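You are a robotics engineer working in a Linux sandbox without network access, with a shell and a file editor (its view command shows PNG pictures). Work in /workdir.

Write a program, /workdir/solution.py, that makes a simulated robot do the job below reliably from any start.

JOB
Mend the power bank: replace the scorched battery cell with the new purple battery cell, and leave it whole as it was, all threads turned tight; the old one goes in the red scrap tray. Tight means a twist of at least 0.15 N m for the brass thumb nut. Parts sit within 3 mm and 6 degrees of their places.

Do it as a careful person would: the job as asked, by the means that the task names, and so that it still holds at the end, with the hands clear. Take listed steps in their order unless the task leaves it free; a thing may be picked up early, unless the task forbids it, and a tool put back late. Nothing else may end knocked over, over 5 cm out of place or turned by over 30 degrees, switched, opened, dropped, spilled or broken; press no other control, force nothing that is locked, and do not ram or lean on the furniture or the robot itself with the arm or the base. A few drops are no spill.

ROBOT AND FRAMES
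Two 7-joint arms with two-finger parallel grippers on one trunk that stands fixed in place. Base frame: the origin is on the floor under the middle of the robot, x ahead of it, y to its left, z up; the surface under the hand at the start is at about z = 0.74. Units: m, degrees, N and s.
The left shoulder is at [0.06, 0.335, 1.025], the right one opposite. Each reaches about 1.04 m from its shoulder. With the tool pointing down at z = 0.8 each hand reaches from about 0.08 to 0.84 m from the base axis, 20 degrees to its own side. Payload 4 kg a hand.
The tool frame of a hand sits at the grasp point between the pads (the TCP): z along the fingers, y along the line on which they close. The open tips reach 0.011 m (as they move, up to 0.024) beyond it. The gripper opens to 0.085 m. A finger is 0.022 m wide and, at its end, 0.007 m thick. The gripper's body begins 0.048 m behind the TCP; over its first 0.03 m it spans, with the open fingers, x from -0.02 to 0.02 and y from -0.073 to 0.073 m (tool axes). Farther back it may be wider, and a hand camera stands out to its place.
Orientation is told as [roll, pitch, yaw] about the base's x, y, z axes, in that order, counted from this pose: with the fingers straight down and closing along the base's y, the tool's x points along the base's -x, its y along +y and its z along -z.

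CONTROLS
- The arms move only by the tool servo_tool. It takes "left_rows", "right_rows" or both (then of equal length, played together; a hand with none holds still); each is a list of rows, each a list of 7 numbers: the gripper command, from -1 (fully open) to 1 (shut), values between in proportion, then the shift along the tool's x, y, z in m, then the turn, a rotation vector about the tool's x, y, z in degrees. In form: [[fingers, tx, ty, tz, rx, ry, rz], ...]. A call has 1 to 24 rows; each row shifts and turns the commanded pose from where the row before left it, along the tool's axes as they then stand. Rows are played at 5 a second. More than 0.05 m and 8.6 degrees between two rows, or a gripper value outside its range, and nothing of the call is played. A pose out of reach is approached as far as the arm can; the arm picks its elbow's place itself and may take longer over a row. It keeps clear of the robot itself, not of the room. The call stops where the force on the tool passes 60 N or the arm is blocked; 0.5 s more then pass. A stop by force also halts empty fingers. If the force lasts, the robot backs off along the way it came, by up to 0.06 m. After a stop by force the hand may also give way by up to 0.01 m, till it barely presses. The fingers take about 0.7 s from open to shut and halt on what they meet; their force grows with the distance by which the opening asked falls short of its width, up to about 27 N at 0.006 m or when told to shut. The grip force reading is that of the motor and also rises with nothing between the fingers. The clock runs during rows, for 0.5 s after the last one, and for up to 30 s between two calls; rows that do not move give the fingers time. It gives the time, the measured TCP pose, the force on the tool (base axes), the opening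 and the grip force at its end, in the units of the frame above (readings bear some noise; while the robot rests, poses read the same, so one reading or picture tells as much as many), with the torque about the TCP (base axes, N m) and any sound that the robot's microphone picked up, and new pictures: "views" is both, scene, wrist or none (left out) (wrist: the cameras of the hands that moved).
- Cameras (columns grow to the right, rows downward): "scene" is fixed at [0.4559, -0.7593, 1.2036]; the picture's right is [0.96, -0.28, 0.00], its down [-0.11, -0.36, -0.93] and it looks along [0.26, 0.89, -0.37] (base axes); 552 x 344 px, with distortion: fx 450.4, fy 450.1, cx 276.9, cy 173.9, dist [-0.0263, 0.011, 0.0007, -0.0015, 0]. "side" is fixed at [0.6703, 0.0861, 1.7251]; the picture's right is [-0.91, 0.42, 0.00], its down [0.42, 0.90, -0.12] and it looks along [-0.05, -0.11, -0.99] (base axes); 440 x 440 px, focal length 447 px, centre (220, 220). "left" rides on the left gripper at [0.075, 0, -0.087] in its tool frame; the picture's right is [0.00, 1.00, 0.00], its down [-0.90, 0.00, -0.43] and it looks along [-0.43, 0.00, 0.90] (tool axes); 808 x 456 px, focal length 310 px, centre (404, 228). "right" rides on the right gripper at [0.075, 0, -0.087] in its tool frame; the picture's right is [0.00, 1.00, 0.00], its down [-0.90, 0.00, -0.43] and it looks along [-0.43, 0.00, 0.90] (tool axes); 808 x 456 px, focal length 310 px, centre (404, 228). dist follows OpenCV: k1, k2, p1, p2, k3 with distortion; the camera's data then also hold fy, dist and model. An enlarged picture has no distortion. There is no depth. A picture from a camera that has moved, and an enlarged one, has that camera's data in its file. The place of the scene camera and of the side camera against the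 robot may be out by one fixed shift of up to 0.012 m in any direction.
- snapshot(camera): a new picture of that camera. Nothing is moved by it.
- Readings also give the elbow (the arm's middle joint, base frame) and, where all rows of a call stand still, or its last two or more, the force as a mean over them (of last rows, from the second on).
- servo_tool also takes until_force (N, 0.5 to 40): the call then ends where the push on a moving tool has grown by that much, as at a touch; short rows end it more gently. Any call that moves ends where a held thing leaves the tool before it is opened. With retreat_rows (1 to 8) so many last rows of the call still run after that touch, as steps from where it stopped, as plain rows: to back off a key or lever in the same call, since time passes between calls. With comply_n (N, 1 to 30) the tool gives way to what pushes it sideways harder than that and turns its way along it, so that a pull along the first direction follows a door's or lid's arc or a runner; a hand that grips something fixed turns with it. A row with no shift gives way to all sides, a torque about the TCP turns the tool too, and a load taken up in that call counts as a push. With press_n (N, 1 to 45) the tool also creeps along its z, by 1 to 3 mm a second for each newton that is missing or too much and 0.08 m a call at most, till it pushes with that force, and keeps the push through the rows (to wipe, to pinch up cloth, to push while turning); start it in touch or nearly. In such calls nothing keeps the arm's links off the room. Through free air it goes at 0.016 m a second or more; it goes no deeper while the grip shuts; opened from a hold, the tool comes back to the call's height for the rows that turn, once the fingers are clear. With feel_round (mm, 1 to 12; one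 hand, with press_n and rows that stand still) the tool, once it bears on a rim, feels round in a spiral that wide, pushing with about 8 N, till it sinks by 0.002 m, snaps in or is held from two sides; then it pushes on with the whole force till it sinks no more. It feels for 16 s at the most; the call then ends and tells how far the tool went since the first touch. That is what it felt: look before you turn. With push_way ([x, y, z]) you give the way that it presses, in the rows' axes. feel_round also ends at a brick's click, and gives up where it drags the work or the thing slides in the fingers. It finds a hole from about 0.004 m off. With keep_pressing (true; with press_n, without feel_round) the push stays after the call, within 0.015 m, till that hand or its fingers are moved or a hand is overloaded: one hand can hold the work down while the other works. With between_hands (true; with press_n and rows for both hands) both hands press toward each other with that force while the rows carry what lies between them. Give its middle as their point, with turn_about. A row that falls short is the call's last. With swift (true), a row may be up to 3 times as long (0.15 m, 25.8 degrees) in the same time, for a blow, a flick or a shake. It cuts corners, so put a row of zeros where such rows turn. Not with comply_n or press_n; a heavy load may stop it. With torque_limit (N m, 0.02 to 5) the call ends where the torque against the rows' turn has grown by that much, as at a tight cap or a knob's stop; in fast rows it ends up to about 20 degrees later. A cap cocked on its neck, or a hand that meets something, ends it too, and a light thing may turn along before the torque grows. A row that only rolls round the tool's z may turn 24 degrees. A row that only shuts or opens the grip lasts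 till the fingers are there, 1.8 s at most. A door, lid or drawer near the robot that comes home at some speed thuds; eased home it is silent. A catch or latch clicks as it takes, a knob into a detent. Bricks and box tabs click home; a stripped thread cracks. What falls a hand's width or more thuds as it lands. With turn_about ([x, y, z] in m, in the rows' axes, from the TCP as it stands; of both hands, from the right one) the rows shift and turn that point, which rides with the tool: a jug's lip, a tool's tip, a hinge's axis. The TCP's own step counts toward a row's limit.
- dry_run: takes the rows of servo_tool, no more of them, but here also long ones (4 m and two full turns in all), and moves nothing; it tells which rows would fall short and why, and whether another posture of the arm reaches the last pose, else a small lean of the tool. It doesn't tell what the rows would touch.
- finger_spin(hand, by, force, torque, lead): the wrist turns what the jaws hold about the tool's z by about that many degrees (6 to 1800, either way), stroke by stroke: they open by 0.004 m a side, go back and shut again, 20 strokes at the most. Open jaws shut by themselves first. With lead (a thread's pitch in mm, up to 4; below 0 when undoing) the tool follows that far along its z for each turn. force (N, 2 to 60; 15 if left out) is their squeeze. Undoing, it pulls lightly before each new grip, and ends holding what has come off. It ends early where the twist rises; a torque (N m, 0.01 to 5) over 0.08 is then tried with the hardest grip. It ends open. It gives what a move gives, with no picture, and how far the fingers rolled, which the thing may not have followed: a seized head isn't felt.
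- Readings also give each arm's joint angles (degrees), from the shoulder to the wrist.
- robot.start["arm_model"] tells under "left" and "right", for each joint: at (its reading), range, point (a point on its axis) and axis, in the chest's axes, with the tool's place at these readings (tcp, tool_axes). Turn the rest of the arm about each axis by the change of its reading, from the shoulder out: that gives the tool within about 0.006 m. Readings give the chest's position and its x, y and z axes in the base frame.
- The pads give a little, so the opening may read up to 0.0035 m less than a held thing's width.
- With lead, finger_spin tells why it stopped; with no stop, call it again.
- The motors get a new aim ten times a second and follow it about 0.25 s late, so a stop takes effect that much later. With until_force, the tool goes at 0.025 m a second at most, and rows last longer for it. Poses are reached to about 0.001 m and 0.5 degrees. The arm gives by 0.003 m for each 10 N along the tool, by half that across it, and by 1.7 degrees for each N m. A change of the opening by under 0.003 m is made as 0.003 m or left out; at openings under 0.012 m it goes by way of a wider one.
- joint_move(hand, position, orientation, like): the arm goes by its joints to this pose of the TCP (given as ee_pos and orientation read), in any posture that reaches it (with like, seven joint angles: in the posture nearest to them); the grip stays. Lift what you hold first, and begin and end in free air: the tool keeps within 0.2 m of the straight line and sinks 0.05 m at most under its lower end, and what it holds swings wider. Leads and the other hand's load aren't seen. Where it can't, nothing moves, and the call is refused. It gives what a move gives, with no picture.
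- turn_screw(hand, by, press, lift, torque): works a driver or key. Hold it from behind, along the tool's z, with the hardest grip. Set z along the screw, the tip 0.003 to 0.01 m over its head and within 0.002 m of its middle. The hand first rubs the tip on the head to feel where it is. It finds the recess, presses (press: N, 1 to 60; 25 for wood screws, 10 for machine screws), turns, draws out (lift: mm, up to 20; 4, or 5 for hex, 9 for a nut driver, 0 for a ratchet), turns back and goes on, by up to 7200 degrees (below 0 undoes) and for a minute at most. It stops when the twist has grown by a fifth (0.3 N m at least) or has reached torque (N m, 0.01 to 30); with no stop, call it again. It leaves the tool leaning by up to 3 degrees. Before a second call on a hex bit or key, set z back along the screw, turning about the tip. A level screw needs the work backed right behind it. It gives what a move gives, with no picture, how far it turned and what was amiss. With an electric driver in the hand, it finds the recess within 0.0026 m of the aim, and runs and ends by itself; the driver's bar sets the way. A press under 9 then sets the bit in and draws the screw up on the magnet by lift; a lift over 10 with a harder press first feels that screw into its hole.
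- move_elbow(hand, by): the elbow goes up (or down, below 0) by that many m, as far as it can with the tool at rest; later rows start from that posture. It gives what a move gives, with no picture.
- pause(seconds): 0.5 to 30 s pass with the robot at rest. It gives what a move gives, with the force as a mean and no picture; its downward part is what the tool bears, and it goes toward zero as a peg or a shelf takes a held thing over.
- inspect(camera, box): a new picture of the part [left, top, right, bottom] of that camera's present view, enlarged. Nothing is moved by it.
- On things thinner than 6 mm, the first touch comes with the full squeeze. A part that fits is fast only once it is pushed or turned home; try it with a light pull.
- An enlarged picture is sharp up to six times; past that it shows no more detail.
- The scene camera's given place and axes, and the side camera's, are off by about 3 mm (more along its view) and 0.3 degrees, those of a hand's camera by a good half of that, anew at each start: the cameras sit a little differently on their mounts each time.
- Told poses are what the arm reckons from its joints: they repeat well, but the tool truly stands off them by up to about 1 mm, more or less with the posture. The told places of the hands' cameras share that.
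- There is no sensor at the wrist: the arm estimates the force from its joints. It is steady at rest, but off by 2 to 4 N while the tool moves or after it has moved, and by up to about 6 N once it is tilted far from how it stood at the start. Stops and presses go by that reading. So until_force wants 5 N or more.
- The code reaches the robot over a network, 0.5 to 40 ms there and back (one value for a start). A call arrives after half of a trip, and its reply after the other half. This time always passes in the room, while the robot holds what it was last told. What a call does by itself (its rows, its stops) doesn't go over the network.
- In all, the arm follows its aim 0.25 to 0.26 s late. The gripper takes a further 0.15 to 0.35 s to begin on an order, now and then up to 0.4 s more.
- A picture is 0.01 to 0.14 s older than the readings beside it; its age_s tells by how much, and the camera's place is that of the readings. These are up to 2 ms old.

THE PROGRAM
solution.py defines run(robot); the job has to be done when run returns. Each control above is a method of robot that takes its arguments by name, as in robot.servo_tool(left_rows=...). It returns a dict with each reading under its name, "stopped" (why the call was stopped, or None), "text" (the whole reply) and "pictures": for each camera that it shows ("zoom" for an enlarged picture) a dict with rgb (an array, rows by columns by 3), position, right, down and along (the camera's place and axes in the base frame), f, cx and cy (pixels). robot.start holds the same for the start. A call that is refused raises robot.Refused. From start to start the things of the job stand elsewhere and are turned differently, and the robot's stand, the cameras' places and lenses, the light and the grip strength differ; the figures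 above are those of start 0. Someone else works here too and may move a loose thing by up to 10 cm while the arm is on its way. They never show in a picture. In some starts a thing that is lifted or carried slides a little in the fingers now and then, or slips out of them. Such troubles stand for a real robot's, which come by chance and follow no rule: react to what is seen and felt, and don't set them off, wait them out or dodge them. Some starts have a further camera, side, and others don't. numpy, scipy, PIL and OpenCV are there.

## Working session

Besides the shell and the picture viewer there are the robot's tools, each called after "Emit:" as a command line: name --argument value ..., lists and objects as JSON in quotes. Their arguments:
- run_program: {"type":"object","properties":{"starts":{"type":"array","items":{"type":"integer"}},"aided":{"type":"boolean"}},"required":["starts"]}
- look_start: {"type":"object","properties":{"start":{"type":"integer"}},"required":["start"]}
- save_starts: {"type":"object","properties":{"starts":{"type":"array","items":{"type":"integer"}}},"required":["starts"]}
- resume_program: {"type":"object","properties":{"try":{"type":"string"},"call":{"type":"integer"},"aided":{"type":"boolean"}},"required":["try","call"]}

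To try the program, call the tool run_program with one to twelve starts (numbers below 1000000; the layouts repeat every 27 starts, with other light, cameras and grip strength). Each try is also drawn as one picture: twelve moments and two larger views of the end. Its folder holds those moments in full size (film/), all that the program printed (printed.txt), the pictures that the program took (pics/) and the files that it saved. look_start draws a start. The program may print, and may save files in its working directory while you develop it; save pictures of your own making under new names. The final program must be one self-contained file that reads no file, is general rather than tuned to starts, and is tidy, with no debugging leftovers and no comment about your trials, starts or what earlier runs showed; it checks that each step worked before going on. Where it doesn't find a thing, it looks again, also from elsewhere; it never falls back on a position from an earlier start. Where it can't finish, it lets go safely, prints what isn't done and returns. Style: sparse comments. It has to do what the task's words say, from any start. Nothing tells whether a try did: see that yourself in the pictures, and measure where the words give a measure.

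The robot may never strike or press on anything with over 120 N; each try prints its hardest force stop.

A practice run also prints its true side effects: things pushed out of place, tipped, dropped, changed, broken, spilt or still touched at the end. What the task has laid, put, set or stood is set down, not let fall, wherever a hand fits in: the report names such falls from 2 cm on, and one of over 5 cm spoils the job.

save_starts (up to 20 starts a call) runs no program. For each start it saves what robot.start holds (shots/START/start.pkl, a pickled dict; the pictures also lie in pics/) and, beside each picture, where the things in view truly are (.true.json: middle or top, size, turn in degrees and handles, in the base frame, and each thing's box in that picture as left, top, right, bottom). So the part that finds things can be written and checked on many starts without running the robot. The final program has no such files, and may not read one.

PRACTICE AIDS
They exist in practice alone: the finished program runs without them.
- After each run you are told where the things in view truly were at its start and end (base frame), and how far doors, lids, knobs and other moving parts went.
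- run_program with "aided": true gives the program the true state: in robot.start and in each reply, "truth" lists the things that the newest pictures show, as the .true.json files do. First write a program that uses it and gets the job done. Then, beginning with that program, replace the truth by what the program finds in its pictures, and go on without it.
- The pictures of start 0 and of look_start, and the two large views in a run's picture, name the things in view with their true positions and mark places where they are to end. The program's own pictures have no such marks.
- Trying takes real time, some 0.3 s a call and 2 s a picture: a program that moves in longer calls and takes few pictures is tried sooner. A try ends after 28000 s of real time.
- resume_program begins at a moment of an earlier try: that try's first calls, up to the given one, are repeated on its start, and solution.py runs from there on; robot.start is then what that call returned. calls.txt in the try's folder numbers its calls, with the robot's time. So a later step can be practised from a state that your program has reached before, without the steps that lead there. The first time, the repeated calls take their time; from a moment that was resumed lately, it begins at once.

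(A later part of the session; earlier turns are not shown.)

```bash
cd /workdir && cat src/e_hand.py src/f_things.py src/h_handling.py
```

```text
# ---------------------------------------------------------------- hands

ARM_LENGTH, HAND_LENGTH = 0.73, 0.3095
WORKING_YAWS = (62, 298)  # the wrist's roll ends near a yaw of 0, so the hands turn by way of 180
WIDE_OPEN = 85


def tool_pose(position, yaw, lean=(0, 0, 0)):
    return pose(position, Rotation.from_rotvec(lean).as_matrix()) @ turn(Z, yaw) @ DOWN


def attitude(T):
    """A tool's yaw (0 to 360) and its lean (a rotation vector)."""
    lean = unit(np.cross(-Z, T[:3, 2]) + 1e-8 * T[:3, 1]) * np.arccos(np.clip(-T[2, 2], -1, 1))
    return yaw_of(Rotation.from_rotvec(-lean).as_matrix() @ T[:3, :3]) % 360, lean


def tips_on(T, yaw, lean, gap):
    """The tool pose that sets the lowest edge of the fingertips on a point."""
    edge = np.sign(lean) * (7 + 4 * np.sin(np.radians(abs(lean))))
    return T @ turn(Z, yaw) @ DOWN @ turn(Y, lean) @ shift(x=edge, z=-tip_reach(gap))


class Hand:
    def __init__(self, robot, name):
        self.robot, self.name, self.side = robot, name, 1 if name == "left" else -1
        self.shoulder = np.array([0.06, 0.335 * self.side, 1.025])
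        self.easy_yaw = 180 - 20 * self.side
        self.load = self.grip = self.held = self.other = None
        self.bracing = False
        self.read(robot.start)
        self.aim, self.opening = self.pose, WIDE_OPEN
        picture = robot.start["pictures"][name]
        axes = Rotation.from_matrix(np.array([picture[k] for k in ("right", "down", "along")]).T).as_matrix()
        self.mount = inv(self.pose) @ pose(picture["position"], axes)

    def read(self, reply):
        axes = Rotation.from_euler("xyz", reply[self.name + "_orientation"], degrees=True).as_matrix()
        self.pose = pose(reply[self.name + "_ee_pos"], axes) @ DOWN
        self.gap = reply[self.name + "_finger_gap"] / MM
        self.torque = reply[self.name + "_wrist_torque"][2]
        self.roll = reply[self.name + "_joint angles"][6]
        self.stopped = reply["stopped"]
        if self.load:
            if self.gap < self.grip.width - 4 or "left the tool" in (self.stopped or ""):
                lost, self.load = self.load, None
                self.aim, lost.astray = self.pose, True
                raise Setback(f"the {lost.name} slipped from the fingers")
            self.load.pose = self.pose @ self.held

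    def call(self, control, **arguments):
        try:
            reply = getattr(self.robot, control)(**arguments)
        except self.robot.Refused as refusal:
            self.aim = self.pose
            raise Setback(f"{control} was refused: {refusal}") from None
        self.read(reply)
        if self.stopped or "out of reach" in reply["text"] or control in ("joint_move", "finger_spin"):
            self.aim = self.pose
        return reply

    def stretch(self, T, offsets=0):
        """How far the wrist is from the shoulder."""
        return np.linalg.norm(T[:3, 3] + offsets - HAND_LENGTH * T[:3, 2] - self.shoulder, axis=-1)

    def can_work_at(self, T, offsets=0):
        within_reach = self.stretch(raised(T, 55), offsets) < ARM_LENGTH
        return within_reach & (WORKING_YAWS[0] < attitude(T)[0] < WORKING_YAWS[1])

    def yaw(self):
        """The tool's yaw, counted on past 0 and 360 as the wrist has rolled."""
        by_roll = self.easy_yaw - self.side * self.roll
        return by_roll + wrap(attitude(self.aim)[0] - by_roll)

    def way(self, start, end, fractions):
        (yaw0, lean0), (yaw1, lean1) = attitude(start), attitude(end)
        if abs(wrap(yaw1 - yaw0)) < 5:
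            yaw0 = yaw1 + wrap(yaw0 - yaw1)
        elif start is self.aim:
            yaw0 = self.yaw()
        return [tool_pose((start + s * (end - start))[:3, 3], yaw0 + s * (yaw1 - yaw0), lean0 + s * (lean1 - lean0))
                for s in fractions]

    def play(self, poses, **options):
        """Go through poses. Returns whether the arm ran to the end."""
        for i in range(0, len(poses), 24):
            rows = []
            for T in poses[i:i + 24]:
                step, self.aim = untwist(inv(self.aim) @ T), T
                rows.append([float(v) for v in (1 - 2 * self.opening / WIDE_OPEN, *step[:3], *np.degrees(step[3:]))])
            self.call("servo_tool", **{self.name + "_rows": rows}, **options)
            if self.stopped:
                return False
        return True

    def move(self, *waypoints, stride=None):
        poses, start, stride = [], self.aim, stride or (28 if self.load else 45)
        for end in waypoints:
            fine = self.way(start, end, np.linspace(0, 1, 9))
            turned = sum(np.degrees(np.linalg.norm(untwist(inv(a) @ b)[3:])) for a, b in zip(fine, fine[1:]))
            n = int(np.ceil(max(distance(start, end) / stride, turned / 8)))
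            steps = np.r_[0.4, np.ones(n), 0.3]
            if distance(start, end) > 0.2 or turned > 0.1:
                poses += self.way(start, end, np.cumsum(steps) / steps.sum())
                start = end
        if not self.play(poses):
            raise Setback(f"the {self.name} arm was stopped: {self.stopped}")

    def rise(self, mm, stride=None):
        self.move(raised(self.aim, mm), stride=stride)

    def settle(self, target, degrees=0.4):
        """Move to a pose and work off the steady part of what the readings say is left."""
        self.move(target)
        if distance(self.pose, target) > 3:
            self.play([target] * 5)
        for gain in (0.8, 0.5, 0.35):
            error = np.clip(untwist(inv(self.pose) @ target), -spread(8, 3), spread(8, 3))
            error[3:] *= np.degrees(np.abs(error[3:])) > (0.4, 0.4, degrees)
            if np.linalg.norm(error[:2]) < 0.4 * MM and not error[3:].any():
                break
            self.play([self.aim @ twist(gain * error)] * 2)
            self.aim = target
        if distance(self.pose, target) > 4:
            raise Setback(f"the {self.name} hand does not reach its place")

    def feel(self, target, force=6):
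        """Creep straight toward a pose. Returns whether something was touched on the way."""
        length = distance(self.aim, target)
        left = np.r_[np.arange(length - 5, 10, -5), np.arange(min(length - 1, 10), 0, -2), 0]
        return not self.play(self.way(self.aim, target, 1 - left / max(length, 1e-6)), until_force=force)

    def lower(self, target, force=6):
        """Go down till the hand bears on something. Returns how far (mm) it stays above the target."""
        self.feel(raised(target, -2 - 0.6 * force), force)
        return height_over(self.pose, target)

    def feel_in(self, target):
        """Let a held part that bears on a rim feel its way in. Returns how far (mm) it stays above the target."""
        self.play([self.aim] * 2, press_n=8, feel_round=3)
        self.aim = self.pose
        return height_over(self.pose, target)

    def open(self, opening):
        self.load = None
        if opening != self.opening:
            self.opening = opening
            self.play([self.aim])

    def shut(self):
        self.opening = 0
        self.play([self.aim])

    def take(self, part, grip):
        self.load, self.grip, self.held = part, grip, inv(grip.tool)
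        part.seated = False

    def twirl(self, degrees, pitch=0):
        """Turn about the tool's axis, clockwise from above, following a thread."""
        angles = np.linspace(0, degrees, int(np.ceil(abs(degrees) / 16)) + 1)[1:]
        if not self.play([self.aim @ shift(z=pitch * a / 360) @ turn(Z, a) for a in angles]):
            raise Setback(f"the {self.name} hand was stopped in a turn: {self.stopped}")

    def body(self):
        things = [(finger_shape(round(self.gap)), self.pose)]
        return things + ([(self.load.shape, self.load.pose)] if self.load else [])

    def look(self, point=None, size=None):
        """A picture from the hand's camera, enlarged round a point so that size (mm) fits in."""
        if point is None:
            picture = self.robot.snapshot(camera=self.name)["pictures"][self.name]
        else:
            wide = self.robot.start["pictures"][self.name]
            q = apply(inv(self.pose @ self.mount), point)
            frame = np.array(wide["rgb"].shape[1::-1])
            half = frame / 2 * np.clip(wide["f"] * size * MM / q[2] / frame[1], 0.18, 1)
            centre = np.clip(q[:2] / q[2] * wide["f"] + (wide["cx"], wide["cy"]), half, frame - half)
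            box = [int(round(v)) for v in (*(centre - half), *(centre + half))]
            picture = self.robot.inspect(camera=self.name, box=box)["pictures"]["zoom"]
        return View(picture, self.pose @ self.mount, self.body()[:1] + self.other.body())

    def calibrate(self):
        """Correct the camera's place on the hand by where it sees the open fingertips."""
        self.open(WIDE_OPEN)
        view = self.look(apply(self.pose, -8 * MM * X), 80)
        view.camera, view.blockers = self.mount, []
        shape = fingertip_shape(self.gap)
        fits = [fit(shape, pose(self.mount[:3, 2] * depth * MM), [view], 5, 0, spread(4, 0.15))
                for depth in np.arange(-6, 7, 1.5)]
        T, score = max(fits, key=lambda result: result[1])
        if score > 0.8:
            self.mount = inv(T) @ self.mount
        return score > 0.8


# ---------------------------------------------------------------- things and ways to grip them

Grip = collections.namedtuple("Grip", "cost hand tool width opening")  # tool: the TCP in the part's frame


class Thing:
    sure = 0.5  # the score from which a fit counts

    def __init__(self, name, shape, symmetry=180):
        self.name, self.shape, self.symmetry = name, shape, symmetry
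        self.pose = self.seat = None
        self.seated = self.astray = False
        self.rest_z = -shape.bounds()[0][2] / MM
        self.span = 2 * np.linalg.norm(shape.bounds()[1][:2]) / MM

    def outline(self):
        return block(*(np.array(self.shape.bounds()).T / MM))

    def tidy(self, T, up=Z):
        return T


class Part(Thing):
    """A thing that comes off the bank.

    seat: its pose in the bank's frame; travel: how far above that it first meets the bank;
    pinch_z: the height of the point between the pads; room: how far the fingers may go below that point;
    lies: the attitudes in which it is looked for after a fall; core: half width, bottom and top of its body.
    """

    yaws, leans, along = (90, 270), (0, -5, 5, -10, 10), 0
    lies = [turn(Y, roll) for roll in range(0, 360, 45)]

    def __init__(self, name, shape, seat, travel, width, pinch_z, room, symmetry=360):
        super().__init__(name, shape, symmetry)
        self.seat, self.travel, self.width, self.pinch_z, self.room = seat, travel, width, pinch_z, room
        self.opening, self.seated, self.misses = width + 11, True, 0

    def tool(self, yaw, lean=0, roll=0, along=None, width=None, opening=None):
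        """The TCP in the part's frame, leant about the line of closing and rolled about the part's y."""
        a, r = np.radians([abs(lean), abs(roll)])
        aside = 5.5 * min(1, abs(lean) / 40)
        room = (self.room - ((opening or self.opening) / 2 + 7) * np.sin(r)) / np.cos(r)
        depth = min(5.5, (room - (11 - aside) * np.sin(a)) / np.cos(a))
        return (shift(y=self.along if along is None else along, z=self.pinch_z) @ turn(Y, roll) @ turn(Z, yaw) @ DOWN
                @ turn(Y, lean) @ shift(x=np.sign(lean) * aside, z=depth - tip_reach(width or self.width)))

    def grips(self, hands):
        return [Grip(0.3 * abs(lean) + 0.5 * (yaw == 90), hand, self.tool(yaw, lean), self.width, self.opening)
                for hand in hands for yaw in self.yaws for lean in self.leans]

    def awkward_grips(self, hands):
        return self.grips(hands)

    def holds(self):
        """Ways to pinch the part however it lies: a frame (z outward, y along the closing) and the width there."""
        half, low, high = self.core
        for along, quarter in itertools.product(self.alongs, range(4)):
            width, depth = np.roll((2 * half, high - low), quarter)
            inset = min(depth / 2, 2 + depth / 8)
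            frame = shift(y=along, z=(low + high) / 2) @ turn(Y, 90 * quarter) @ shift(z=depth / 2 - inset)
            yield from ((frame @ turn(Z, yaw), width) for yaw in (90, 270))

    def is_home(self, T):
        """Whether a pose in the bank's frame is the seat, as closely as the camera can tell."""
        corners = self.shape.corners()
        return np.linalg.norm(apply(T, corners) - apply(self.seat, corners), axis=1).max() / MM < 2.9 + self.span / 110


class Cover(Part):
    along, alongs, core, whole = 12, (30, -30, 70, -70), (20, 0, 35), whole_cover()


class Retainer(Part):
    alongs, core, whole, lies = (18, -18, 55, -55), (12, 0, 6), whole_retainer(), Part.lies[:4]

    def tidy(self, T, up=Z):
        """Both faces are alike, so the upper one counts as the top."""
        return T if T[:3, 2] @ up >= 0 else T @ shift(z=6) @ DOWN


class Board(Part):
    yaws, leans, alongs, core, whole = (0, 180), (0, -4, 4), (30, -30), (15, 0, 1.6), whole_board()

    def holds(self):
        yield from super().holds()
        yield from ((shift(z=self.pinch_z) @ turn(Z, yaw), self.width) for yaw in range(0, 360, 90))


class Nut(Part):
    yaws, whole, untouched, binds = range(0, 360, 30), whole_nut(), True, False

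    def grips(self, hands):
        grips = [Grip(0, hand, self.tool(yaw), self.width, self.opening) for hand in hands for yaw in self.yaws]
        return [g._replace(cost=abs(attitude(self.pose @ g.tool)[0] - 180) / 60) for g in grips]

    def holds(self):
        for yaw, tilt, aside in itertools.product(self.yaws, range(0, 360, 9), (0, -4, 4)):
            yield shift(z=self.pinch_z) @ turn(Z, yaw) @ turn(Y, tilt) @ shift(x=aside), self.width
        for yaw, side in itertools.product(self.yaws, (-90, 90)):
            yield shift(z=NUT_HEIGHT / 2) @ turn(Z, yaw) @ turn(X, side), NUT_HEIGHT

    def is_home(self, T):
        return distance(T, self.seat) < THREAD_LENGTH + 2 and tilt_of(T) < 8


class Cell(Part):
    LENGTH = 64
    lies = [turn(Z, yaw) @ turn(X, pitch) for yaw in (0, 180) for pitch in (0, -25, 25)]

    def __init__(self, name, colour):
        super().__init__(name, cell_shape(colour), None, 19, 18.4, 0, 7.6)
        self.seated, self.rest_z, self.opening, self.whole = False, CELL_RADIUS, 28, self.shape

    def grips(self, hands, leans=(0, -6, 6, -12, 12, -18, 18, -24, 24)):
        return [Grip(0.1 * abs(lean), hand, self.tool(yaw, lean), self.width, self.opening)
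                for hand in hands for yaw in self.yaws for lean in leans]

    def awkward_grips(self, hands):
        """Grips for a cell that lies far off or close to something."""
        grips = []
        for hand, yaw, lean in itertools.product(hands, (0, 90, 180, 270), range(-24, 55, 6)):
            if yaw in self.yaws:
                grips += [Grip(0.1 * abs(lean) + 0.2 * abs(roll) + 0.2 * abs(along) + 0.6 * (28 - opening), hand,
                               self.tool(yaw, lean, roll, along, opening=opening), self.width, opening)
                          for roll in (0, -7, 7, -13, 13) for along in (0, -12, 12) for opening in (28, 24)]
            else:
                grips += [Grip(2 + 0.1 * abs(lean) + 0.6 * (76 - opening), hand,
                               self.tool(yaw, lean, width=self.LENGTH), self.LENGTH, opening) for opening in (76, 72)]
        return grips

    def tidy(self, T, up=Z):
        """The same pose, rolled about the cell's axis so that its z points up."""
        up = T[:3, :3].T @ up
        return T @ turn(Y, np.degrees(np.arctan2(up[0], up[2])))


# ---------------------------------------------------------------- handling parts

HOVER = 50
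NUDGES = ((0, 0), (0, -0.8), (0, 0.8), (0, 0), (0.9, 0), (-0.9, 0), (0, 0), (0, 1.4), (0, -1.4))


class Handling(Bench):
    def merit(self, hand, tool, opening, part):
        """How well a hand fits in at a part: at most 8, below 0 where it does not."""
        if not hand.can_work_at(tool):
            return -np.inf
        points = np.vstack([apply(tool @ shift(z=-back), hand_points(opening)) for back in (0, 10, 25, HOVER)])
        bank = [self.bank, *(p for p in self.parts if p.seated)] if part.seated else []
        gap = min(self.room(points, part, *bank), self.room_behind(points, part))
        return min(gap, 8) - 3 * max(2 - gap, 0) - 40 * max(hand.stretch(tool) - 0.66, 0) - hand.stretch(tool)

    def choose_grip(self, part, grips):
        """The best grip with its merit; the merit is below 0 if none of them is free."""
        best, choice = (-np.inf, None), (-np.inf, None)
        for grip in sorted(grips, key=lambda g: g.cost):
            if 8 - grip.cost < best[0]:
                break
            merit = self.merit(grip.hand, part.pose @ grip.tool, grip.opening, part)
            if merit - grip.cost > best[0]:
                best, choice = (merit - grip.cost, grip), (merit, grip)
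        return choice

    def two_views(self, hand, thing, T):
        """A whole picture, and an enlarged one of a thing's place."""
        middle = T[:3, 3] + hand.pose[:3, 0] * 0.025 * (thing.span > 150)
        return [hand.look(), hand.look(middle, np.clip(1.5 * thing.span, 70, 130))]

    def close_views(self, hand, thing):
        if thing.span < 150:
            return [hand.look(thing.pose[:3, 3], thing.span + 45)]
        return [hand.look()] if thing is self.cover else self.two_views(hand, thing, thing.pose)

    def close_on(self, part, grips):
        """Look at a part from close by and shut the fingers on it. Returns the grip."""
        grip = self.choose_grip(part, grips)[1]
        if grip is None:
            raise Failed(f"the {part.name} is out of reach")
        hand = grip.hand
        hand.open(grip.opening)
        self.travel(hand, part.pose @ grip.tool @ shift(z=-HOVER))
        thing = self.bank if part.seated and part not in self.nuts else part
        before = part.pose
        self.expect(thing, self.close_views(hand, self.outermost(thing)))
        if part in self.nuts:
            part.pose = part.pose @ turn(Z, yaw_of(inv(part.pose) @ before))
        tool = part.pose @ grip.tool
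        hand.settle(tool @ shift(z=-25))
        if hand.feel(tool) and distance(hand.pose, tool) > 3.5:
            raise Setback(f"something is in the fingers' way at the {part.name}")
        hand.shut()
        if abs(hand.gap - grip.width) > 3:
            raise Setback(f"the fingers missed the {part.name}")
        return grip

    def pick(self, part, grips):
        grip = self.close_on(part, grips)
        grip.hand.take(part, grip)
        grip.hand.held = part.tidy(grip.hand.held, -Z)
        return grip.hand

    def let_go(self, hand):
        if hand.opening == 0:
            hand.open(min(hand.grip.opening if hand.load else round(hand.gap) + 10, WIDE_OPEN))
        hand.bracing = False
        if hand.aim[2, 3] < MAT_Z + 0.09:
            hand.rise(HOVER)

    def set_down(self, hand, T):
        """Put the held part down at a pose and see that it lies there."""
        part, tool = hand.load, T @ inv(hand.held)
        self.travel(hand, at_least(raised(tool, 12), self.passing_height(hand, tool, tool)))
        if hand.lower(tool) > 8:
            self.blocked.append((part.outline(), T))
            raise Setback(f"something is in the way of the {part.name}")
        self.let_go(hand)
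        self.spots.pop(part, None)
        part.pose = pose(np.r_[part.pose[:2, 3], T[2, 3]], T[:3, :3])
        if self.sight(part, self.close_views(hand, part)) is None:
            part.astray = True
            raise Setback(f"the {part.name} does not lie where it was put")

    def plan_places(self):
        waiting = [p for p in (self.cover, self.retainer, self.board, *self.nuts) if p.seated]
        self.spots = {}
        self.spots = self.arrange(waiting, *self.surroundings())[1]

    def park(self, hand, later=()):
        """Put the held part on a free place of the mat, from where one of the later grips can take it."""
        part = hand.load
        grip = hand.grip._replace(tool=inv(hand.held))
        planned = self.spots.pop(part, None)
        if planned and not later and hand.can_work_at(planned[0] @ grip.tool):
            return self.set_down(hand, planned[0])
        things, zones = self.surroundings()
        maps = self.room_map(things), self.room_map(things + zones)
        rows = np.vstack([self.places(part, [grip, other], *maps) - (other.cost, 0, 0, 0) for other in later or [grip]])
        if not len(rows):
            raise Failed(f"there is no room for the {part.name}")
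        self.set_down(hand, self.on_mat(part, rows[rows[:, 0].argmax()]))

    def grip_for(self, part, seat):
        """A grip with which a part can be put at a pose; one that lies awkwardly is first laid on the mat."""
        def fitting():
            return [g for g in part.grips(self.hands) if g.hand.can_work_at(seat() @ g.tool)]

        if self.choose_grip(part, fitting())[0] < 0:
            self.park(self.pick(part, part.awkward_grips(self.hands)), fitting())
        grip = self.choose_grip(part, fitting())[1]
        if grip is None:
            raise Setback(f"the {part.name} cannot be brought to its place from where it lies")
        return grip

    def take_bearings(self, part, grip):
        """Measure the bank with the empty hand, from the very pose in which it will bring the part.

        Returns the part's place, and the camera's error there.
        """
        hand = grip.hand
        hand.open(grip.opening)
        self.travel(hand, raised(self.bank.pose @ part.seat @ grip.tool, part.travel + 9))
        views = self.two_views(hand, part, self.bank.pose @ part.seat)
        seen = self.expect(self.bank, views)
        play = self.stud_offset(part, seen, views[1]) if part in self.nuts else np.eye(4)
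        return self.bank.pose @ play @ part.seat, self.bank.pose @ inv(seen)

    def stud_offset(self, nut, bank, view):
        """The cover has play on the studs, so the stud itself is looked for."""
        foot = bank @ shift(y=nut.seat[1, 3] / MM, z=NUT_Z)
        T, score = fit(stud_shape(), foot, [view], 2.5, 0, spread((1.5, 1.5, 0.01), 0.01))
        return pose((inv(foot) @ T)[:3, 3]) if score > 0.5 and distance(T, foot) < 2.5 else np.eye(4)

    def check_hold(self, hand, error):
        """Measure how the part sits in the fingers."""
        part, is_nut = hand.load, hand.load in self.nuts
        closing = np.abs(hand.held[1, :3]) > 0.7
        askew = 0.3 if part is self.cover else 1.5
        slack = spread(np.where(closing, 1.5, 4), np.where(closing, 6, askew) + 10 * Z * is_nut)
        views = self.two_views(hand, part, part.pose)[::-1]
        fits = []
        for tilt in (0, -5, 5, -10, 10):
            guess = hand.pose @ turn(Y, tilt) @ hand.held
            T, score = fit(part.shape, guess, views, 7, 15 if is_nut else 3, slack)
            fits.append((T, score - 0.02 * max(0, distance(T, part.pose) - 2)))
            if fits[-1][1] > 0.72:
                break
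        T, score = max(fits, key=lambda result: result[1])
        if score < part.sure:
            raise Setback(f"the {part.name} does not sit well in the fingers")
        hand.held = part.tidy(inv(hand.pose) @ error @ T, -Z)

    def bring_home(self, part, seat=None, resting=0):
        """Fetch a part and lower it till it rests that high (mm) over its seat.

        Returns the hand, and its pose for the seat.
        """
        grip = self.grip_for(part, seat or (lambda: self.bank.pose @ part.seat))
        place, error = self.take_bearings(part, grip)
        hand = self.pick(part, [grip])
        self.travel(hand, raised(place @ inv(hand.held), part.travel + 9))
        self.check_hold(hand, error)
        for _ in range(3):
            tool = pose(place[:3, :2] @ NUDGES[part.misses % len(NUDGES)] * MM) @ place @ inv(hand.held)
            hand.move(at_least(tool, hand.aim[2, 3]))
            hand.settle(raised(tool, part.travel + 3), 0.2 if part is self.cover else 0.4)
            height = hand.lower(raised(tool, resting))
            if part is self.cover and height > part.travel - 4:
                height = hand.feel_in(tool)
            if -3 - resting < height < (3.2 if part in self.nuts else 2.4):
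                return hand, tool
            part.misses += 1
            hand.move(raised(tool, part.travel + 9 + 0.05 * part.span), stride=8)
            self.check_hold(hand, error)
        raise Setback(f"the {part.name} does not go into its place")

    def leave_seated(self, hand):
        part = hand.load
        self.let_go(hand)
        part.seated = True
        self.place_bank(self.bank.pose)

    def looks_seated(self, part, hand):
        views = self.two_views(hand, part, part.pose)
        T, score = fit(part.shape, part.pose, views[::-1], 6, 4, PITCHED,
                       others=[(self.bank.shape, self.bank.pose)] if part is self.new_cell else ())
        bank = self.sight(self.bank, views)
        return score >= part.sure and bank is not None and part.is_home(inv(bank) @ part.tidy(T))

    def check_seat(self, part, hand, felt_right=True):
        if not felt_right or not self.looks_seated(part, hand):
            part.seated, part.astray = False, True
            raise Setback(f"the {part.name} does not sit right")
```

```bash
cd /workdir && cat src/g_bench.py x_slip.py src/z_debug.py
```

```text
# ---------------------------------------------------------------- the bench: what is where, and how to get about

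LYING, LOOSE = spread((8, 8, 2.5), (0.3, 0.3, 8)), spread((8, 8, 4), (4, 4, 8))
CLOSED, PITCHED = spread((8, 8, 0.4), (0.3, 0.3, 8)), spread((8, 8, 4), (4, 0.5, 8))
MAP_HALF = 540
READY_POSTURE = [0, 30, 0, 80, 0, 70, 0]
SURVEY = [(0, 0), (130, -130), (0, -230), (0, 230), (130, 130), (-110, 0), (250, -60), (130, -330), (130, 330)]


class Bench:
    def __init__(self, robot):
        self.robot = robot
        self.hands = self.left, self.right = Hand(robot, "left"), Hand(robot, "right")
        self.left.other, self.right.other = self.right, self.left
        self.mat, self.tray = Thing("mat", mat_shape()), Thing("tray", tray_shape())
        self.mat.rest_z, self.mat.symmetry = 0, 30
        self.bank, self.cradle = Thing("bank", base_shape(SLOTS)), Thing("cradle", cradle_shape())
        self.cover = Cover("cover", cover_shape(), shift(z=PLATE_Z), 33, 40, 20, 5.5)
        self.board = Board("board", board_shape(), shift(z=DIVIDER_Z + 6), 5, 26, 4, 2.9)
        self.retainer = Retainer("retainer", retainer_shape(), shift(z=DIVIDER_Z), 11, 24, 3, 3.1, 180)
        self.nuts = [Nut("nut", nut_shape(), shift(y=k * STUD_Y, z=NUT_Z), 5.5, 24.4, 8.5, 5.5, 30) for k in (-1, 1)]
        self.cells = self.old_cell, self.new_cell = Cell("scorched cell", "brown"), Cell("new cell", "purple")
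        self.parts = [self.cover, self.retainer, self.board, *self.nuts, *self.cells]
        self.tray.sure = self.old_cell.sure = 0.35
        self.filled, self.spots, self.blocked, self.last_survey = SLOTS, {}, [], None

    # ------------------------------------------------------------ room

    def obstacles(self, *but):
        things = [self.bank, self.tray, self.cradle, *self.parts]
        held = [hand.load for hand in self.hands]
        return [t for t in things if t.pose is not None and not t.astray and t not in but and t not in held]

    def room(self, points, *but):
        """How close (mm) points come to the things on the bench."""
        return min(t.shape.gap_to(apply(inv(t.pose), points)).min() for t in self.obstacles(*but)) / MM

    def room_behind(self, points, part):
        """The same for the leaflet, which leans back behind the mat and may stand right behind a part."""
        q = apply(inv(self.mat.pose), points)
        foot = max(0.165, apply(inv(self.mat.pose) @ part.pose, part.shape.skin())[:, 0].max() + 4 * MM)
        return (foot + 0.35 * q[:, 2] - q[:, 0]).min() / MM

    def travel(self, hand, target):
        """Take a hand to a pose, as low as it can pass over everything."""
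        if not hand.other.bracing and not hand.other.load:
            self.retire(hand.other)
        self.cross(hand, target)

    def passing_height(self, hand, start, end):
        points = hand_points(round(hand.gap))
        if hand.load:
            points = np.vstack([points, apply(hand.held, hand.load.shape.skin())])
        n = 3 + int(distance(start, end) / 8 + abs(attitude(start)[0] - attitude(end)[0]) / 4)
        poses = np.array(hand.way(start, end, np.linspace(0, 1, n)))
        poses[:, 2, 3] = 0
        swept = np.vstack([apply(T, points) for T in poses])
        height = MAT_Z + 29 * MM - swept[:, 2].min()
        margin = 3 + 0.025 * hand.load.span if hand.load else 8
        for thing in self.obstacles():
            flat = apply(inv(levelled(thing.pose)), swept)[:, :2]
            for low, high in thing.shape.solids:
                over = ((flat > low[:2] - 7 * MM) & (flat < high[:2] + 7 * MM)).all(1)
                if over.any():
                    top = apply(thing.pose, list(itertools.product(*zip(low, high))))[:, 2].max()
                    height = max(height, top + margin * MM - swept[over, 2].min())
        return height

    def cross(self, hand, target):
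        height = max(self.passing_height(hand, hand.aim, target), min(hand.aim[2, 3], 0.85) if hand.load else 0)
        hand.move(at_least(hand.aim, height))
        hand.move(at_least(target, height), target)

    def rest_pose(self, hand):
        return tool_pose((0.44, 0.4 * hand.side, 0.98), 180)

    def retire(self, hand):
        if distance(hand.aim, self.rest_pose(hand)) > 20:
            self.cross(hand, self.rest_pose(hand))

    def straighten(self, hand):
        """Bring an arm to its rest pose by its joints, which undoes any drift of its posture."""
        hand.call("joint_move", hand=hand.name, position=self.rest_pose(hand)[:3, 3].tolist(),
                  orientation=[0, 0, 180], like=READY_POSTURE)

    # ------------------------------------------------------------ finding things

    def outermost(self, thing):
        """The closed bank is known by its cover."""
        return self.cover if thing is self.bank and self.cover.seated else thing

    def looks(self, thing):
        shape = thing.shape
        for part in (self.retainer, self.board):
            if thing is self.bank and part.seated:
                shape = shape.carrying(part.shape, part.seat[:3, 3])
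        return shape

    def in_the_way(self, thing, T):
        """What may hide a thing that stands at a pose."""
        things = self.obstacles(thing) + [hand.load for hand in self.hands if hand.load not in (None, thing)]
        if thing is not self.outermost(self.bank):
            return [(t.shape, t.pose) for t in things]
        bank, on_it = (T, self.cells) if thing is self.bank else (T @ inv(thing.seat), self.nuts)
        return ([(t.shape, t.pose) for t in things if t is not self.bank and not t.seated]
                + [(p.shape, bank @ p.seat) for p in on_it if p.seated])

    def place_bank(self, T):
        self.bank.pose = T
        for part in self.parts:
            if part.seated:
                part.pose = T @ part.seat

    def on_bank(self, T):
        return self.bank.pose is not None and (np.abs((inv(self.bank.pose) @ T)[:2, 3]) < (0.022, 0.136)).all()

    def rested(self, thing, T):
        """A seen pose, set exactly on what bears the thing where that is plain."""
        on_mat = self.mat.pose is None or (np.abs((inv(self.mat.pose) @ T)[:2, 3]) < (0.127, 0.262)).all()
        z = thing.pose[2, 3] if thing.seated else (MAT_Z if on_mat else TABLE_Z) + thing.rest_z * MM
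        plain = abs(T[2, 3] - z) < 3 * MM and tilt_of(T) < 3 and (thing.seated or not self.on_bank(T))
        return level(*T[:2, 3], z, yaw_of(T)) if plain or thing in (self.mat, self.bank) else T

    def note(self, thing, T):
        if thing is self.outermost(self.bank):
            self.place_bank(self.rested(self.bank, T if thing is self.bank else T @ inv(thing.seat)))
        else:
            thing.pose = self.rested(thing, thing.tidy(T))
        thing.astray = False

    def sight(self, thing, views, guess=None):
        """Look for a thing close to where it is thought to be. Returns its pose as the camera has it, or None."""
        shown = self.outermost(thing)
        guess = shown.pose if guess is None else guess
        loose = isinstance(shown, Cell) or shown.astray or tilt_of(guess) > 2
        slack = LOOSE if loose else CLOSED if shown is self.cover and shown.seated else LYING
        T, score = fit(self.looks(shown), guess, views, 9, 15 if shown.span < 80 else 4, slack,
                       others=self.in_the_way(shown, guess))
        unmoved = shown.span > 150 and not shown.astray and distance(T, guess) < 4
        if score < shown.sure - 0.11 * unmoved:
            return None
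        self.note(shown, T)
        return T if shown is thing else T @ inv(shown.seat)

    def expect(self, thing, views):
        T = self.sight(thing, views)
        if T is None:
            raise Setback(f"the {thing.name} is not where it was")
        return T

    def nearest_hand(self, point):
        free = (h for h in self.hands if not h.load and not h.bracing)
        return min(free, key=lambda h: np.linalg.norm(point - h.shoulder))

    def outlook(self, hand, point, height):
        """A tool pose that has the camera over a point, or as nearly so as the arm can reach."""
        outward = unit(np.cross(point - hand.shoulder, Z))
        for lean in np.radians(np.arange(12, 60, 4)):
            T = tool_pose((0, 0, 0), 180, lean * outward)
            T[:3, 3] = np.r_[point[:2], MAT_Z] - apply(T @ hand.mount, (0, -0.2 * height, height))
            if hand.stretch(T) < ARM_LENGTH - 0.02:
                break
        return T

    def survey(self, point, height=0.33):
        """A picture from high above a point, with the hand that took it."""
        hand = self.nearest_hand(point)
        T = self.outlook(hand, point, height)
        if self.last_survey is None or self.last_survey[0] is not hand.aim or distance(hand.aim, T) > 60:
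            self.travel(hand, T)
            hand.open(WIDE_OPEN)
            self.last_survey = hand.aim, hand.look()
        return hand, self.last_survey[1]

    def look_alikes(self, thing):
        """Points where something else could be taken for a thing."""
        if thing in self.nuts:
            return [nut.pose[:3, 3] for nut in self.nuts if nut is not thing]
        spots = itertools.product(self.filled if thing is self.new_cell else (), (-20, 0, 20))
        return [apply(self.bank.pose, np.array((0, slot + y, CELL_Z)) * MM) for slot, y in spots]

    def find(self, thing, needed=True):
        """Look for a thing all over the bench, from one place after another."""
        thing, self.spots = self.outermost(thing), {}
        middle = level(0.65, 0, MAT_Z) if self.mat.pose is None else self.mat.pose
        points = [apply(middle, np.r_[p, 0] * MM) for p in SURVEY[:None if needed else 3]]
        if thing.pose is not None:
            points.insert(0, thing.pose[:3, 3])
        heights = [thing.seat[2, 3] / MM if thing.seated else thing.rest_z]
        if thing.astray and thing.seat is not None:
            heights += [thing.seat[2, 3] / MM + k * thing.travel for k in (0, 0.5, 1)]
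        taken, yaw = self.look_alikes(thing), 0 if thing.pose is None else yaw_of(thing.pose)
        for point in points:
            view = self.survey(point)[1]
            for z in heights:
                guess = level(*point[:2], MAT_Z + z * MM, yaw)
                T = fit(self.looks(thing), guess, [view], 270, thing.symmetry / 2, LYING, taken=taken)[0]
                if (view.colour_match(thing.shape, T) or 0) > 0.55 and self.confirm(thing, T):
                    return
        if needed:
            raise Failed(f"the {thing.name} is nowhere to be seen")

    def confirm(self, thing, T):
        """Take a closer look at what may be the thing."""
        hand, view = self.survey(T[:3, 3])
        T = fit(self.looks(thing), T, [view], 20, 5, LYING)[0]
        if self.sight(thing, [hand.look(T[:3, 3], thing.span + 30) if thing.span < 150 else view], T) is None:
            return False
        if thing.seat is not None and not thing.seated:
            thing.seated = thing.is_home(inv(self.bank.pose) @ thing.pose)
            self.place_bank(self.bank.pose)
        return True

    # ------------------------------------------------------------ places on the mat

    def room_map(self, shapes):
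        """Signed distances from the shapes' footprints, on a mm grid round the mat's middle."""
        free = np.ones((2 * MAP_HALF, 2 * MAP_HALF), np.uint8)
        for shape, T in shapes:
            corners = apply(inv(self.mat.pose) @ T, shape.corners())[:, 1::-1] / MM + MAP_HALF
            cv2.fillConvexPoly(free, cv2.convexHull(corners.astype(np.int32)), 0)
        return cv2.distanceTransform(free, cv2.DIST_L2, 3) - cv2.distanceTransform(1 - free, cv2.DIST_L2, 3)

    def places(self, part, grips, finger_map, part_map, lie=None):
        """Rows of merit, x, y and yaw for places on the mat where a part can be handled with these grips."""
        grid = np.array([(x, y) for x in range(-114, 115, 4) for y in range(-248, 249, 8)])
        low, high = np.array(part.shape.bounds()) / MM
        overhang = np.r_[-4, np.clip(high[1] - 60, -4, 25), 0]
        footing = np.array(list(itertools.product(*zip(low + overhang, high - overhang)))) * MM
        area = np.array([(x, y, 0) for x in np.linspace(low[0], high[0], 3)
                         for y in np.linspace(low[1], high[1], 3 + int(high[1] / 8))]) * MM
        now, rows = inv(self.mat.pose) @ part.pose, []
        for yaw in range(0, 360, 45):
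            T = turn(Z, yaw) @ (shift(z=part.rest_z) if lie is None else lie)
            spots = grid[(np.abs(grid) + np.abs(apply(T, footing))[:, :2].max(0) / MM < (125, 260)).all(1)]
            for grip in grips:
                offsets = spots @ self.mat.pose[:3, :2].T * MM
                spots = spots[grip.hand.can_work_at(self.mat.pose @ T @ grip.tool, offsets)]
            fingers = np.vstack([apply(T @ grip.tool, hand_points(grip.opening)) for grip in grips])
            merit = -0.025 * np.linalg.norm(spots - now[:2, 3] / MM, axis=1) - 0.015 * abs(wrap(yaw - yaw_of(now)))
            for points, room in ((fingers[fingers[:, 2] < 42 * MM], finger_map), (apply(T, area), part_map)):
                cells = np.unique(np.round(points[:, :2] / MM).astype(int), axis=0) + spots[:, None] + MAP_HALF
                gap = room[cells[..., 0], cells[..., 1]].min(1)
                merit += np.minimum(gap, 13) - 4 * np.maximum(4 - gap, 0)
            rows.append(np.c_[merit, spots, np.full(len(spots), yaw)])
        return np.vstack(rows)

    def on_mat(self, part, row, lie=None):
        return self.mat.pose @ shift(row[1], row[2]) @ turn(Z, row[3]) @ (shift(z=part.rest_z) if lie is None else lie)

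    def finger_zone(self, grip, T):
        """The room that the open fingers take at a part."""
        tip, half = tip_reach(grip.width), grip.opening / 2 + 13
        return block(both(14), both(half), (tip - 60, tip)), T @ grip.tool

    def surroundings(self, *but):
        things = [(t.outline(), t.pose) for t in self.obstacles(*but)] + self.blocked
        zones = [(block(both(36), both(140), (0, 50)), self.bank.pose)] + [zone for _, zone in self.spots.values()]
        if self.new_cell in self.obstacles(*but):
            zones.append((block(both(30), both(40), both(20)), self.new_cell.pose))
        return things, zones

    def arrange(self, parts, things, zones, breadth=9):
        """Places for several parts at once: their total merit, and each one's pose and finger zone."""
        if not parts:
            return 0, {}
        part, choices, maps = parts[0], {}, (self.room_map(things), self.room_map(things + zones))
        for hand, yaw in itertools.product(self.hands, (180,) if part in self.nuts else (90, 180, 270)):
            grips = [g for g in part.grips([hand]) if hand.can_work_at(part.pose @ g.tool)
                     and abs(attitude(part.pose @ g.tool)[0] - yaw) < 45
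                     and (part not in self.nuts or hand is self.worker_for(part))]
            for grip in sorted(grips, key=lambda g: g.cost)[:1]:
                rows = self.places(part, [grip], *maps)
                for row in rows[np.argsort(rows[:, 0])[-400:]] - (grip.cost, 0, 0, 0):
                    region = row[1] // 60, row[2] // 80, row[3] % 180
                    choices[region] = max(choices.get(region, (row, grip)), (row, grip), key=lambda c: c[0][0])
        best = -np.inf, {}
        for row, grip in sorted(choices.values(), key=lambda c: -c[0][0])[:breadth]:
            T = self.on_mat(part, row)
            zone = self.finger_zone(grip, T)
            total, rest = self.arrange(parts[1:], things + [(part.outline(), T)], zones + [zone], max(1, breadth // 3))
            if row[0] + total > best[0]:
                best = row[0] + total, {part: (T, zone), **rest}
        return best

    def worker_for(self, nut):
        return self.left if nut.seat[1, 3] > 0 else self.right


# ================================================================ SLIP HARNESS (whole job with drops)
_H = dict(rng=None, busy=0, plan={})
def _truth_of(part):
    ts = [t for t in _S["truth"] if t["name"] == _KEY[part.name]]
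    c = apply(part.pose, part.shape.middle())
    return min(ts, key=lambda t: np.linalg.norm(t["centre"] - c), default=None), c
def _drop(job, hand, mode):
    part, rng = hand.load, _H["rng"]; _H["busy"] += 1
    try:
        small = part.span < 80
        flip = np.eye(4)
        if mode == "over":
            T = hand.aim
            job.park(hand)
            grip = job.choose_grip(part, [g for g in job.fallen_grips(part) if abs(g.tool[1, 3]) > 0.015])[1]
            job.start_afresh(job.hands)
            hand = grip.hand; hand.open(grip.opening)
            job.travel(hand, part.pose @ grip.tool @ shift(z=-HOVER))
            hand.take(part, job.shut_round(part, grip))
            hand = job.turn_over(hand)
            flip = shift(z=part.core[1] + part.core[2]) @ turn(Y, 180)
            hand.take(part, hand.grip._replace(tool=inv(flip) @ hand.grip.tool)); part.pose = hand.pose @ hand.held
        B = job.bank.pose; now = inv(B) @ part.pose
        x = rng.choice((-1, 1)) * (rng.uniform(18, 40) if part is job.cover else rng.uniform(10, 34))
        y = np.clip(now[1, 3] / MM, -115, 115) * rng.uniform(0.6, 1.1) + rng.uniform(-15, 15) if small else rng.uniform(-40, 40)
        yaw = rng.uniform(-10, 10) + (yaw_of(now) if small else 180 * round(yaw_of(now) / 180))
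        tool = B @ shift(x, y) @ turn(Z, yaw) @ inv(hand.held)
        if mode == "tilt":
            axis = (np.cos(a := rng.uniform(0, 6.28)) * X + np.sin(a) * Y) if small else Y * np.sign(x)
            tool = pose(tool[:3, 3], turn(axis, rng.uniform(12, 30))[:3, :3] @ tool[:3, :3])
        tool = at_least(tool, job.passing_height(hand, tool, tool) + rng.uniform(0, 0.008))
        if not hand.can_work_at(tool): tool = hand.aim
        job.travel(hand, tool)
        hand.open(min(85, hand.grip.opening + 14)); part.astray = True; part.pose = part.pose @ inv(flip)
        hand.play([hand.aim] * 5)
        _log("DROP", part.name, mode, _sh(inv(B) @ part.pose))
    finally: _H["busy"] -= 1
    raise Setback(f"harness dropped the {part.name} ({mode})")
def _inject(name, phase):
    f = getattr(Job, name)
    def g(self, hand, *a, **k):
        mode = None if _H["busy"] else _H["plan"].pop((hand.load, phase), None)
        if mode: _drop(self, hand, mode)
        return f(self, hand, *a, **k)
    setattr(Job, name, g)
_inject("set_down", "off"); _inject("check_hold", "on")
_rec0, _loc0 = Job.recover, Job.locate
def _rec(self):
    _H["busy"] += 1
    try: _rec0(self)
    finally: _H["busy"] -= 1
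def _loc(self, part):
    ok = _loc0(self, part); t, c = _truth_of(part)
    _log("LOCATED", part.name, ok, "seated" * bool(part.seated), _sh(inv(self.bank.pose) @ part.pose), f"tilt {tilt_of(part.pose):.0f}", t and f"true {t.get('tilt')} err {np.linalg.norm(c - t['centre']) * 1000:.0f}")
    return ok
Job.recover, Job.locate = _rec, _loc
_judge0 = Job.judge
def _judge(self, part, T, views):
    r = _judge0(self, part, T, views); _log("   judge", [v.index for v in views], _sh(r[0]), f"{r[1]:.2f} {r[2]:.2f}"); return r
Job.judge = _judge
_init1 = Job.__init__
def _init2(self, robot):
    _init1(self, robot)
    rng = _H["rng"] = np.random.default_rng(int(abs(sum(robot.start["left_ee_pos"]) + 7 * sum(robot.start["right_ee_pos"])) * 1e5))
    for part in self.parts:
        if rng.uniform() < (0.4 if part in self.cells else 0.7):
            phase = "off" if part is self.old_cell else "on" if part is self.new_cell else rng.choice(("off", "off", "on"))
            modes = ("level", "tilt", "over") if part in (self.board, self.cover) else ("level", "tilt")
            _H["plan"][part, str(phase)] = str(rng.choice(modes))
    _log("PLAN", [(p.name, ph, m) for (p, ph), m in _H["plan"].items()])
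Job.__init__ = _init2


# ================================================================ DEV ONLY
import pickle as _pickle, time as _time, traceback as _tb
np.set_printoptions(precision=2, suppress=True, linewidth=220)
_LOG = open("log.txt", "w")
_S = dict(t=0, calls=0, pics=0, truth=[], job=None, fits=[], rec=0)
def _log(*a): print(f"[{_S['calls']:4d} {_S['t']:6.1f}]", *a, file=_LOG, flush=True)
def _sh(T): return np.r_[T[:3, 3] * 1000, Rotation.from_matrix(T[:3, :3]).as_euler("xyz", degrees=True)].round(2)
def _name(shape):
    j = _S["job"]
    for t in [j.mat, j.bank, j.tray, j.cradle, *j.parts]:
        if t.shape.rods is shape.rods: return t.name
    return "?"
_call0 = Hand.call
def _call(self, control, **kw):
    _S["calls"] += 1
    read = self.read
    def spy(reply):
        _S["t"] = reply["time"]
        if True:
            n = self.name
            _log("  ", n[0].upper(), control[:6], len(kw.get(n + "_rows", [])), {k: v for k, v in kw.items() if k in ("until_force", "by")} or "",
                 np.array(reply[n + "_ee_pos"]) * 1000, reply[n + "_orientation"], "F", reply[n + "_force"], *(("Tz", reply[n + "_wrist_torque"][2]) if control in ("finger_spin", "pause") or (len(kw.get(n + "_rows", [])) == 1 and abs(kw[n + "_rows"][0][6]) > 5) else ()), *(("grip", reply[n + "_grasp_force"]) if control == "finger_spin" else ()), "gap", round(reply[n + "_finger_gap"] * 1000, 1),
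                 "q7", reply[n + "_joint angles"][6], (reply["stopped"] or "")[:160].replace("the force on the tool changed by as much as was asked", "TOUCH").split("TOUCH")[0] + ("TOUCH" if "as much as was asked" in (reply["stopped"] or "") else ""),
                 reply.get("sound") or "", reply.get("fingers rolled") or "", "OOR" if "out of reach" in reply["text"] else "")
            extra = [l for l in reply["text"].split("\n") if not l.startswith(("left_", "right_", "time", "chest", "stopped", "fingers rolled", "strokes", "truth", "left joints allow", "right joints allow"))]
            if extra: _log("      text:", " | ".join(extra)[:400])
        read(reply)
    self.read = spy
    try: return _call0(self, control, **kw)
    finally: del self.read
Hand.call = _call
_look0 = Hand.look
def _look(self, *a, **k):
    v = _look0(self, *a, **k); v.index = _S["pics"]; v.truth = _S["truth"]; return v
Hand.look = _look
_KEY = {"mat": "blue work mat", "bank": "power bank", "tray": "red scrap tray", "cradle": "cell cradle", "cover": "power bank cover", "retainer": "cell retainer",
        "board": "charge board", "nut": "brass thumb nut", "scorched cell": "scorched battery cell", "new cell": "purple battery cell"}
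_fit0 = fit
def fit(shape, T, views, play, swing, slack, others=(), taken=()):
    t0 = _time.process_time()
    R, score = _fit0(shape, T, views, play, swing, slack, others, taken)
    name, tr = _name(shape), ""
    if name != "?":
        low, high = shape.bounds(); c = apply(R, (low + high) / 2)
        ts = [t for t in views[0].truth if t["name"] == _KEY[name]]
        if ts:
            t = min(ts, key=lambda t: np.linalg.norm(t["centre"] - c))
            tr = f"ERR {((c - t['centre']) * 1000).round(1)} yaw {(yaw_of(R) - t['yaw']) % 180 - 90:.1f} tilt {t.get('tilt')}"
    if name != "?" or score > 0.8: _log(f"fit#{len(_S['fits'])}", name, "pic", [v.index for v in views], "play", play, f"score {score:.2f}", _sh(R), "moved", _sh(inv(T) @ R), tr, f"{_time.process_time() - t0:.1f}s")
    pack = lambda things: [(_name(s), s.solids, P) for s, P in things]
    _S["fits"].append(dict(name=name, on=[p.name for p in (_S["job"].retainer, _S["job"].board) if p.seated] if name == "bank" else [], T0=T, T=R, score=score, play=play, swing=swing, slack=slack, others=pack(others), taken=taken, filled=_S["job"].filled,
                           views=[(v.index, v.camera, pack(v.blockers)) for v in views]))
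    _pickle.dump(_S["fits"], open("fits.pkl", "wb"))
    return R, score
def _trace(cls, *names):
    for n in names:
        def make(n, f):
            def g(self, *a, **k):
                _log(">>", n, *[x.name for x in a if hasattr(x, "name")])
                t0 = _time.process_time()
                try: r = f(self, *a, **k)
                except (Setback, Failed) as e:
                    _log("!!", n, e); raise
                if n == "choose_grip" and r[1] is not None: _log("   grip", round(r[0], 1), r[1].hand.name, _sh(r[1].tool), r[1].opening)
                if n == "plan_places": _log("   spots", {p.name: _sh(s[0])[[0, 1, 5]] for p, s in self.spots.items()}, f"{_time.process_time() - t0:.1f}s")
                if n in ("looks_seated", "press_cell", "lower", "tighten", "feel_in", "nut_height"): _log("   ->", n, round(float(r), 2))
                if n == "stud_offset": _log("   ->", n, _sh(r)[:2])
                if n == "check_hold": _log("   held", _sh(inv(a[0].held)), "nominal", _sh(a[0].grip.tool))
                if n == "take_bearings": _log("   place", _sh(r[0]), "error", _sh(inv(r[0]) @ r[1] @ r[0]))
                return r
            return g
        setattr(cls, n, make(n, getattr(cls, n)))
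_trace(Job, "get_ready", "review", "recover", "unscrew", "screw_on", "take_off", "put_on", "find_scorched_cell", "press_bank", "pull_cell", "scrap_cell", "load_cell",
       "choose_grip", "close_on", "set_down", "plan_places", "park", "take_bearings", "check_hold", "bring_home", "looks_seated", "locate", "set_right", "drag", "lay", "turn_over", "shut_round", "press_cell", "stud_offset", "tighten", "nut_height", "find", "stand_back")
_trace(Hand, "feel_in", "lower", "calibrate")
_init0 = Job.__init__
def _init(self, robot):
    _init0(self, robot); _S["job"] = self
Job.__init__ = _init
_run0 = run
class _Spy:
    def __init__(s, r): s._r = r
    def __getattr__(s, n):
        f = getattr(s._r, n)
        if n not in ("snapshot", "inspect"): return f
        def g(**k):
            reply = f(**k); _S["calls"] += 1; _S["pics"] += 1; _S["truth"] = reply.get("truth") or []
            return reply
        return g
def run(robot):
    try: _run0(_Spy(robot))
    except Exception:
        _log(_tb.format_exc()); print("CRASH", _tb.format_exc()[-300:])
```

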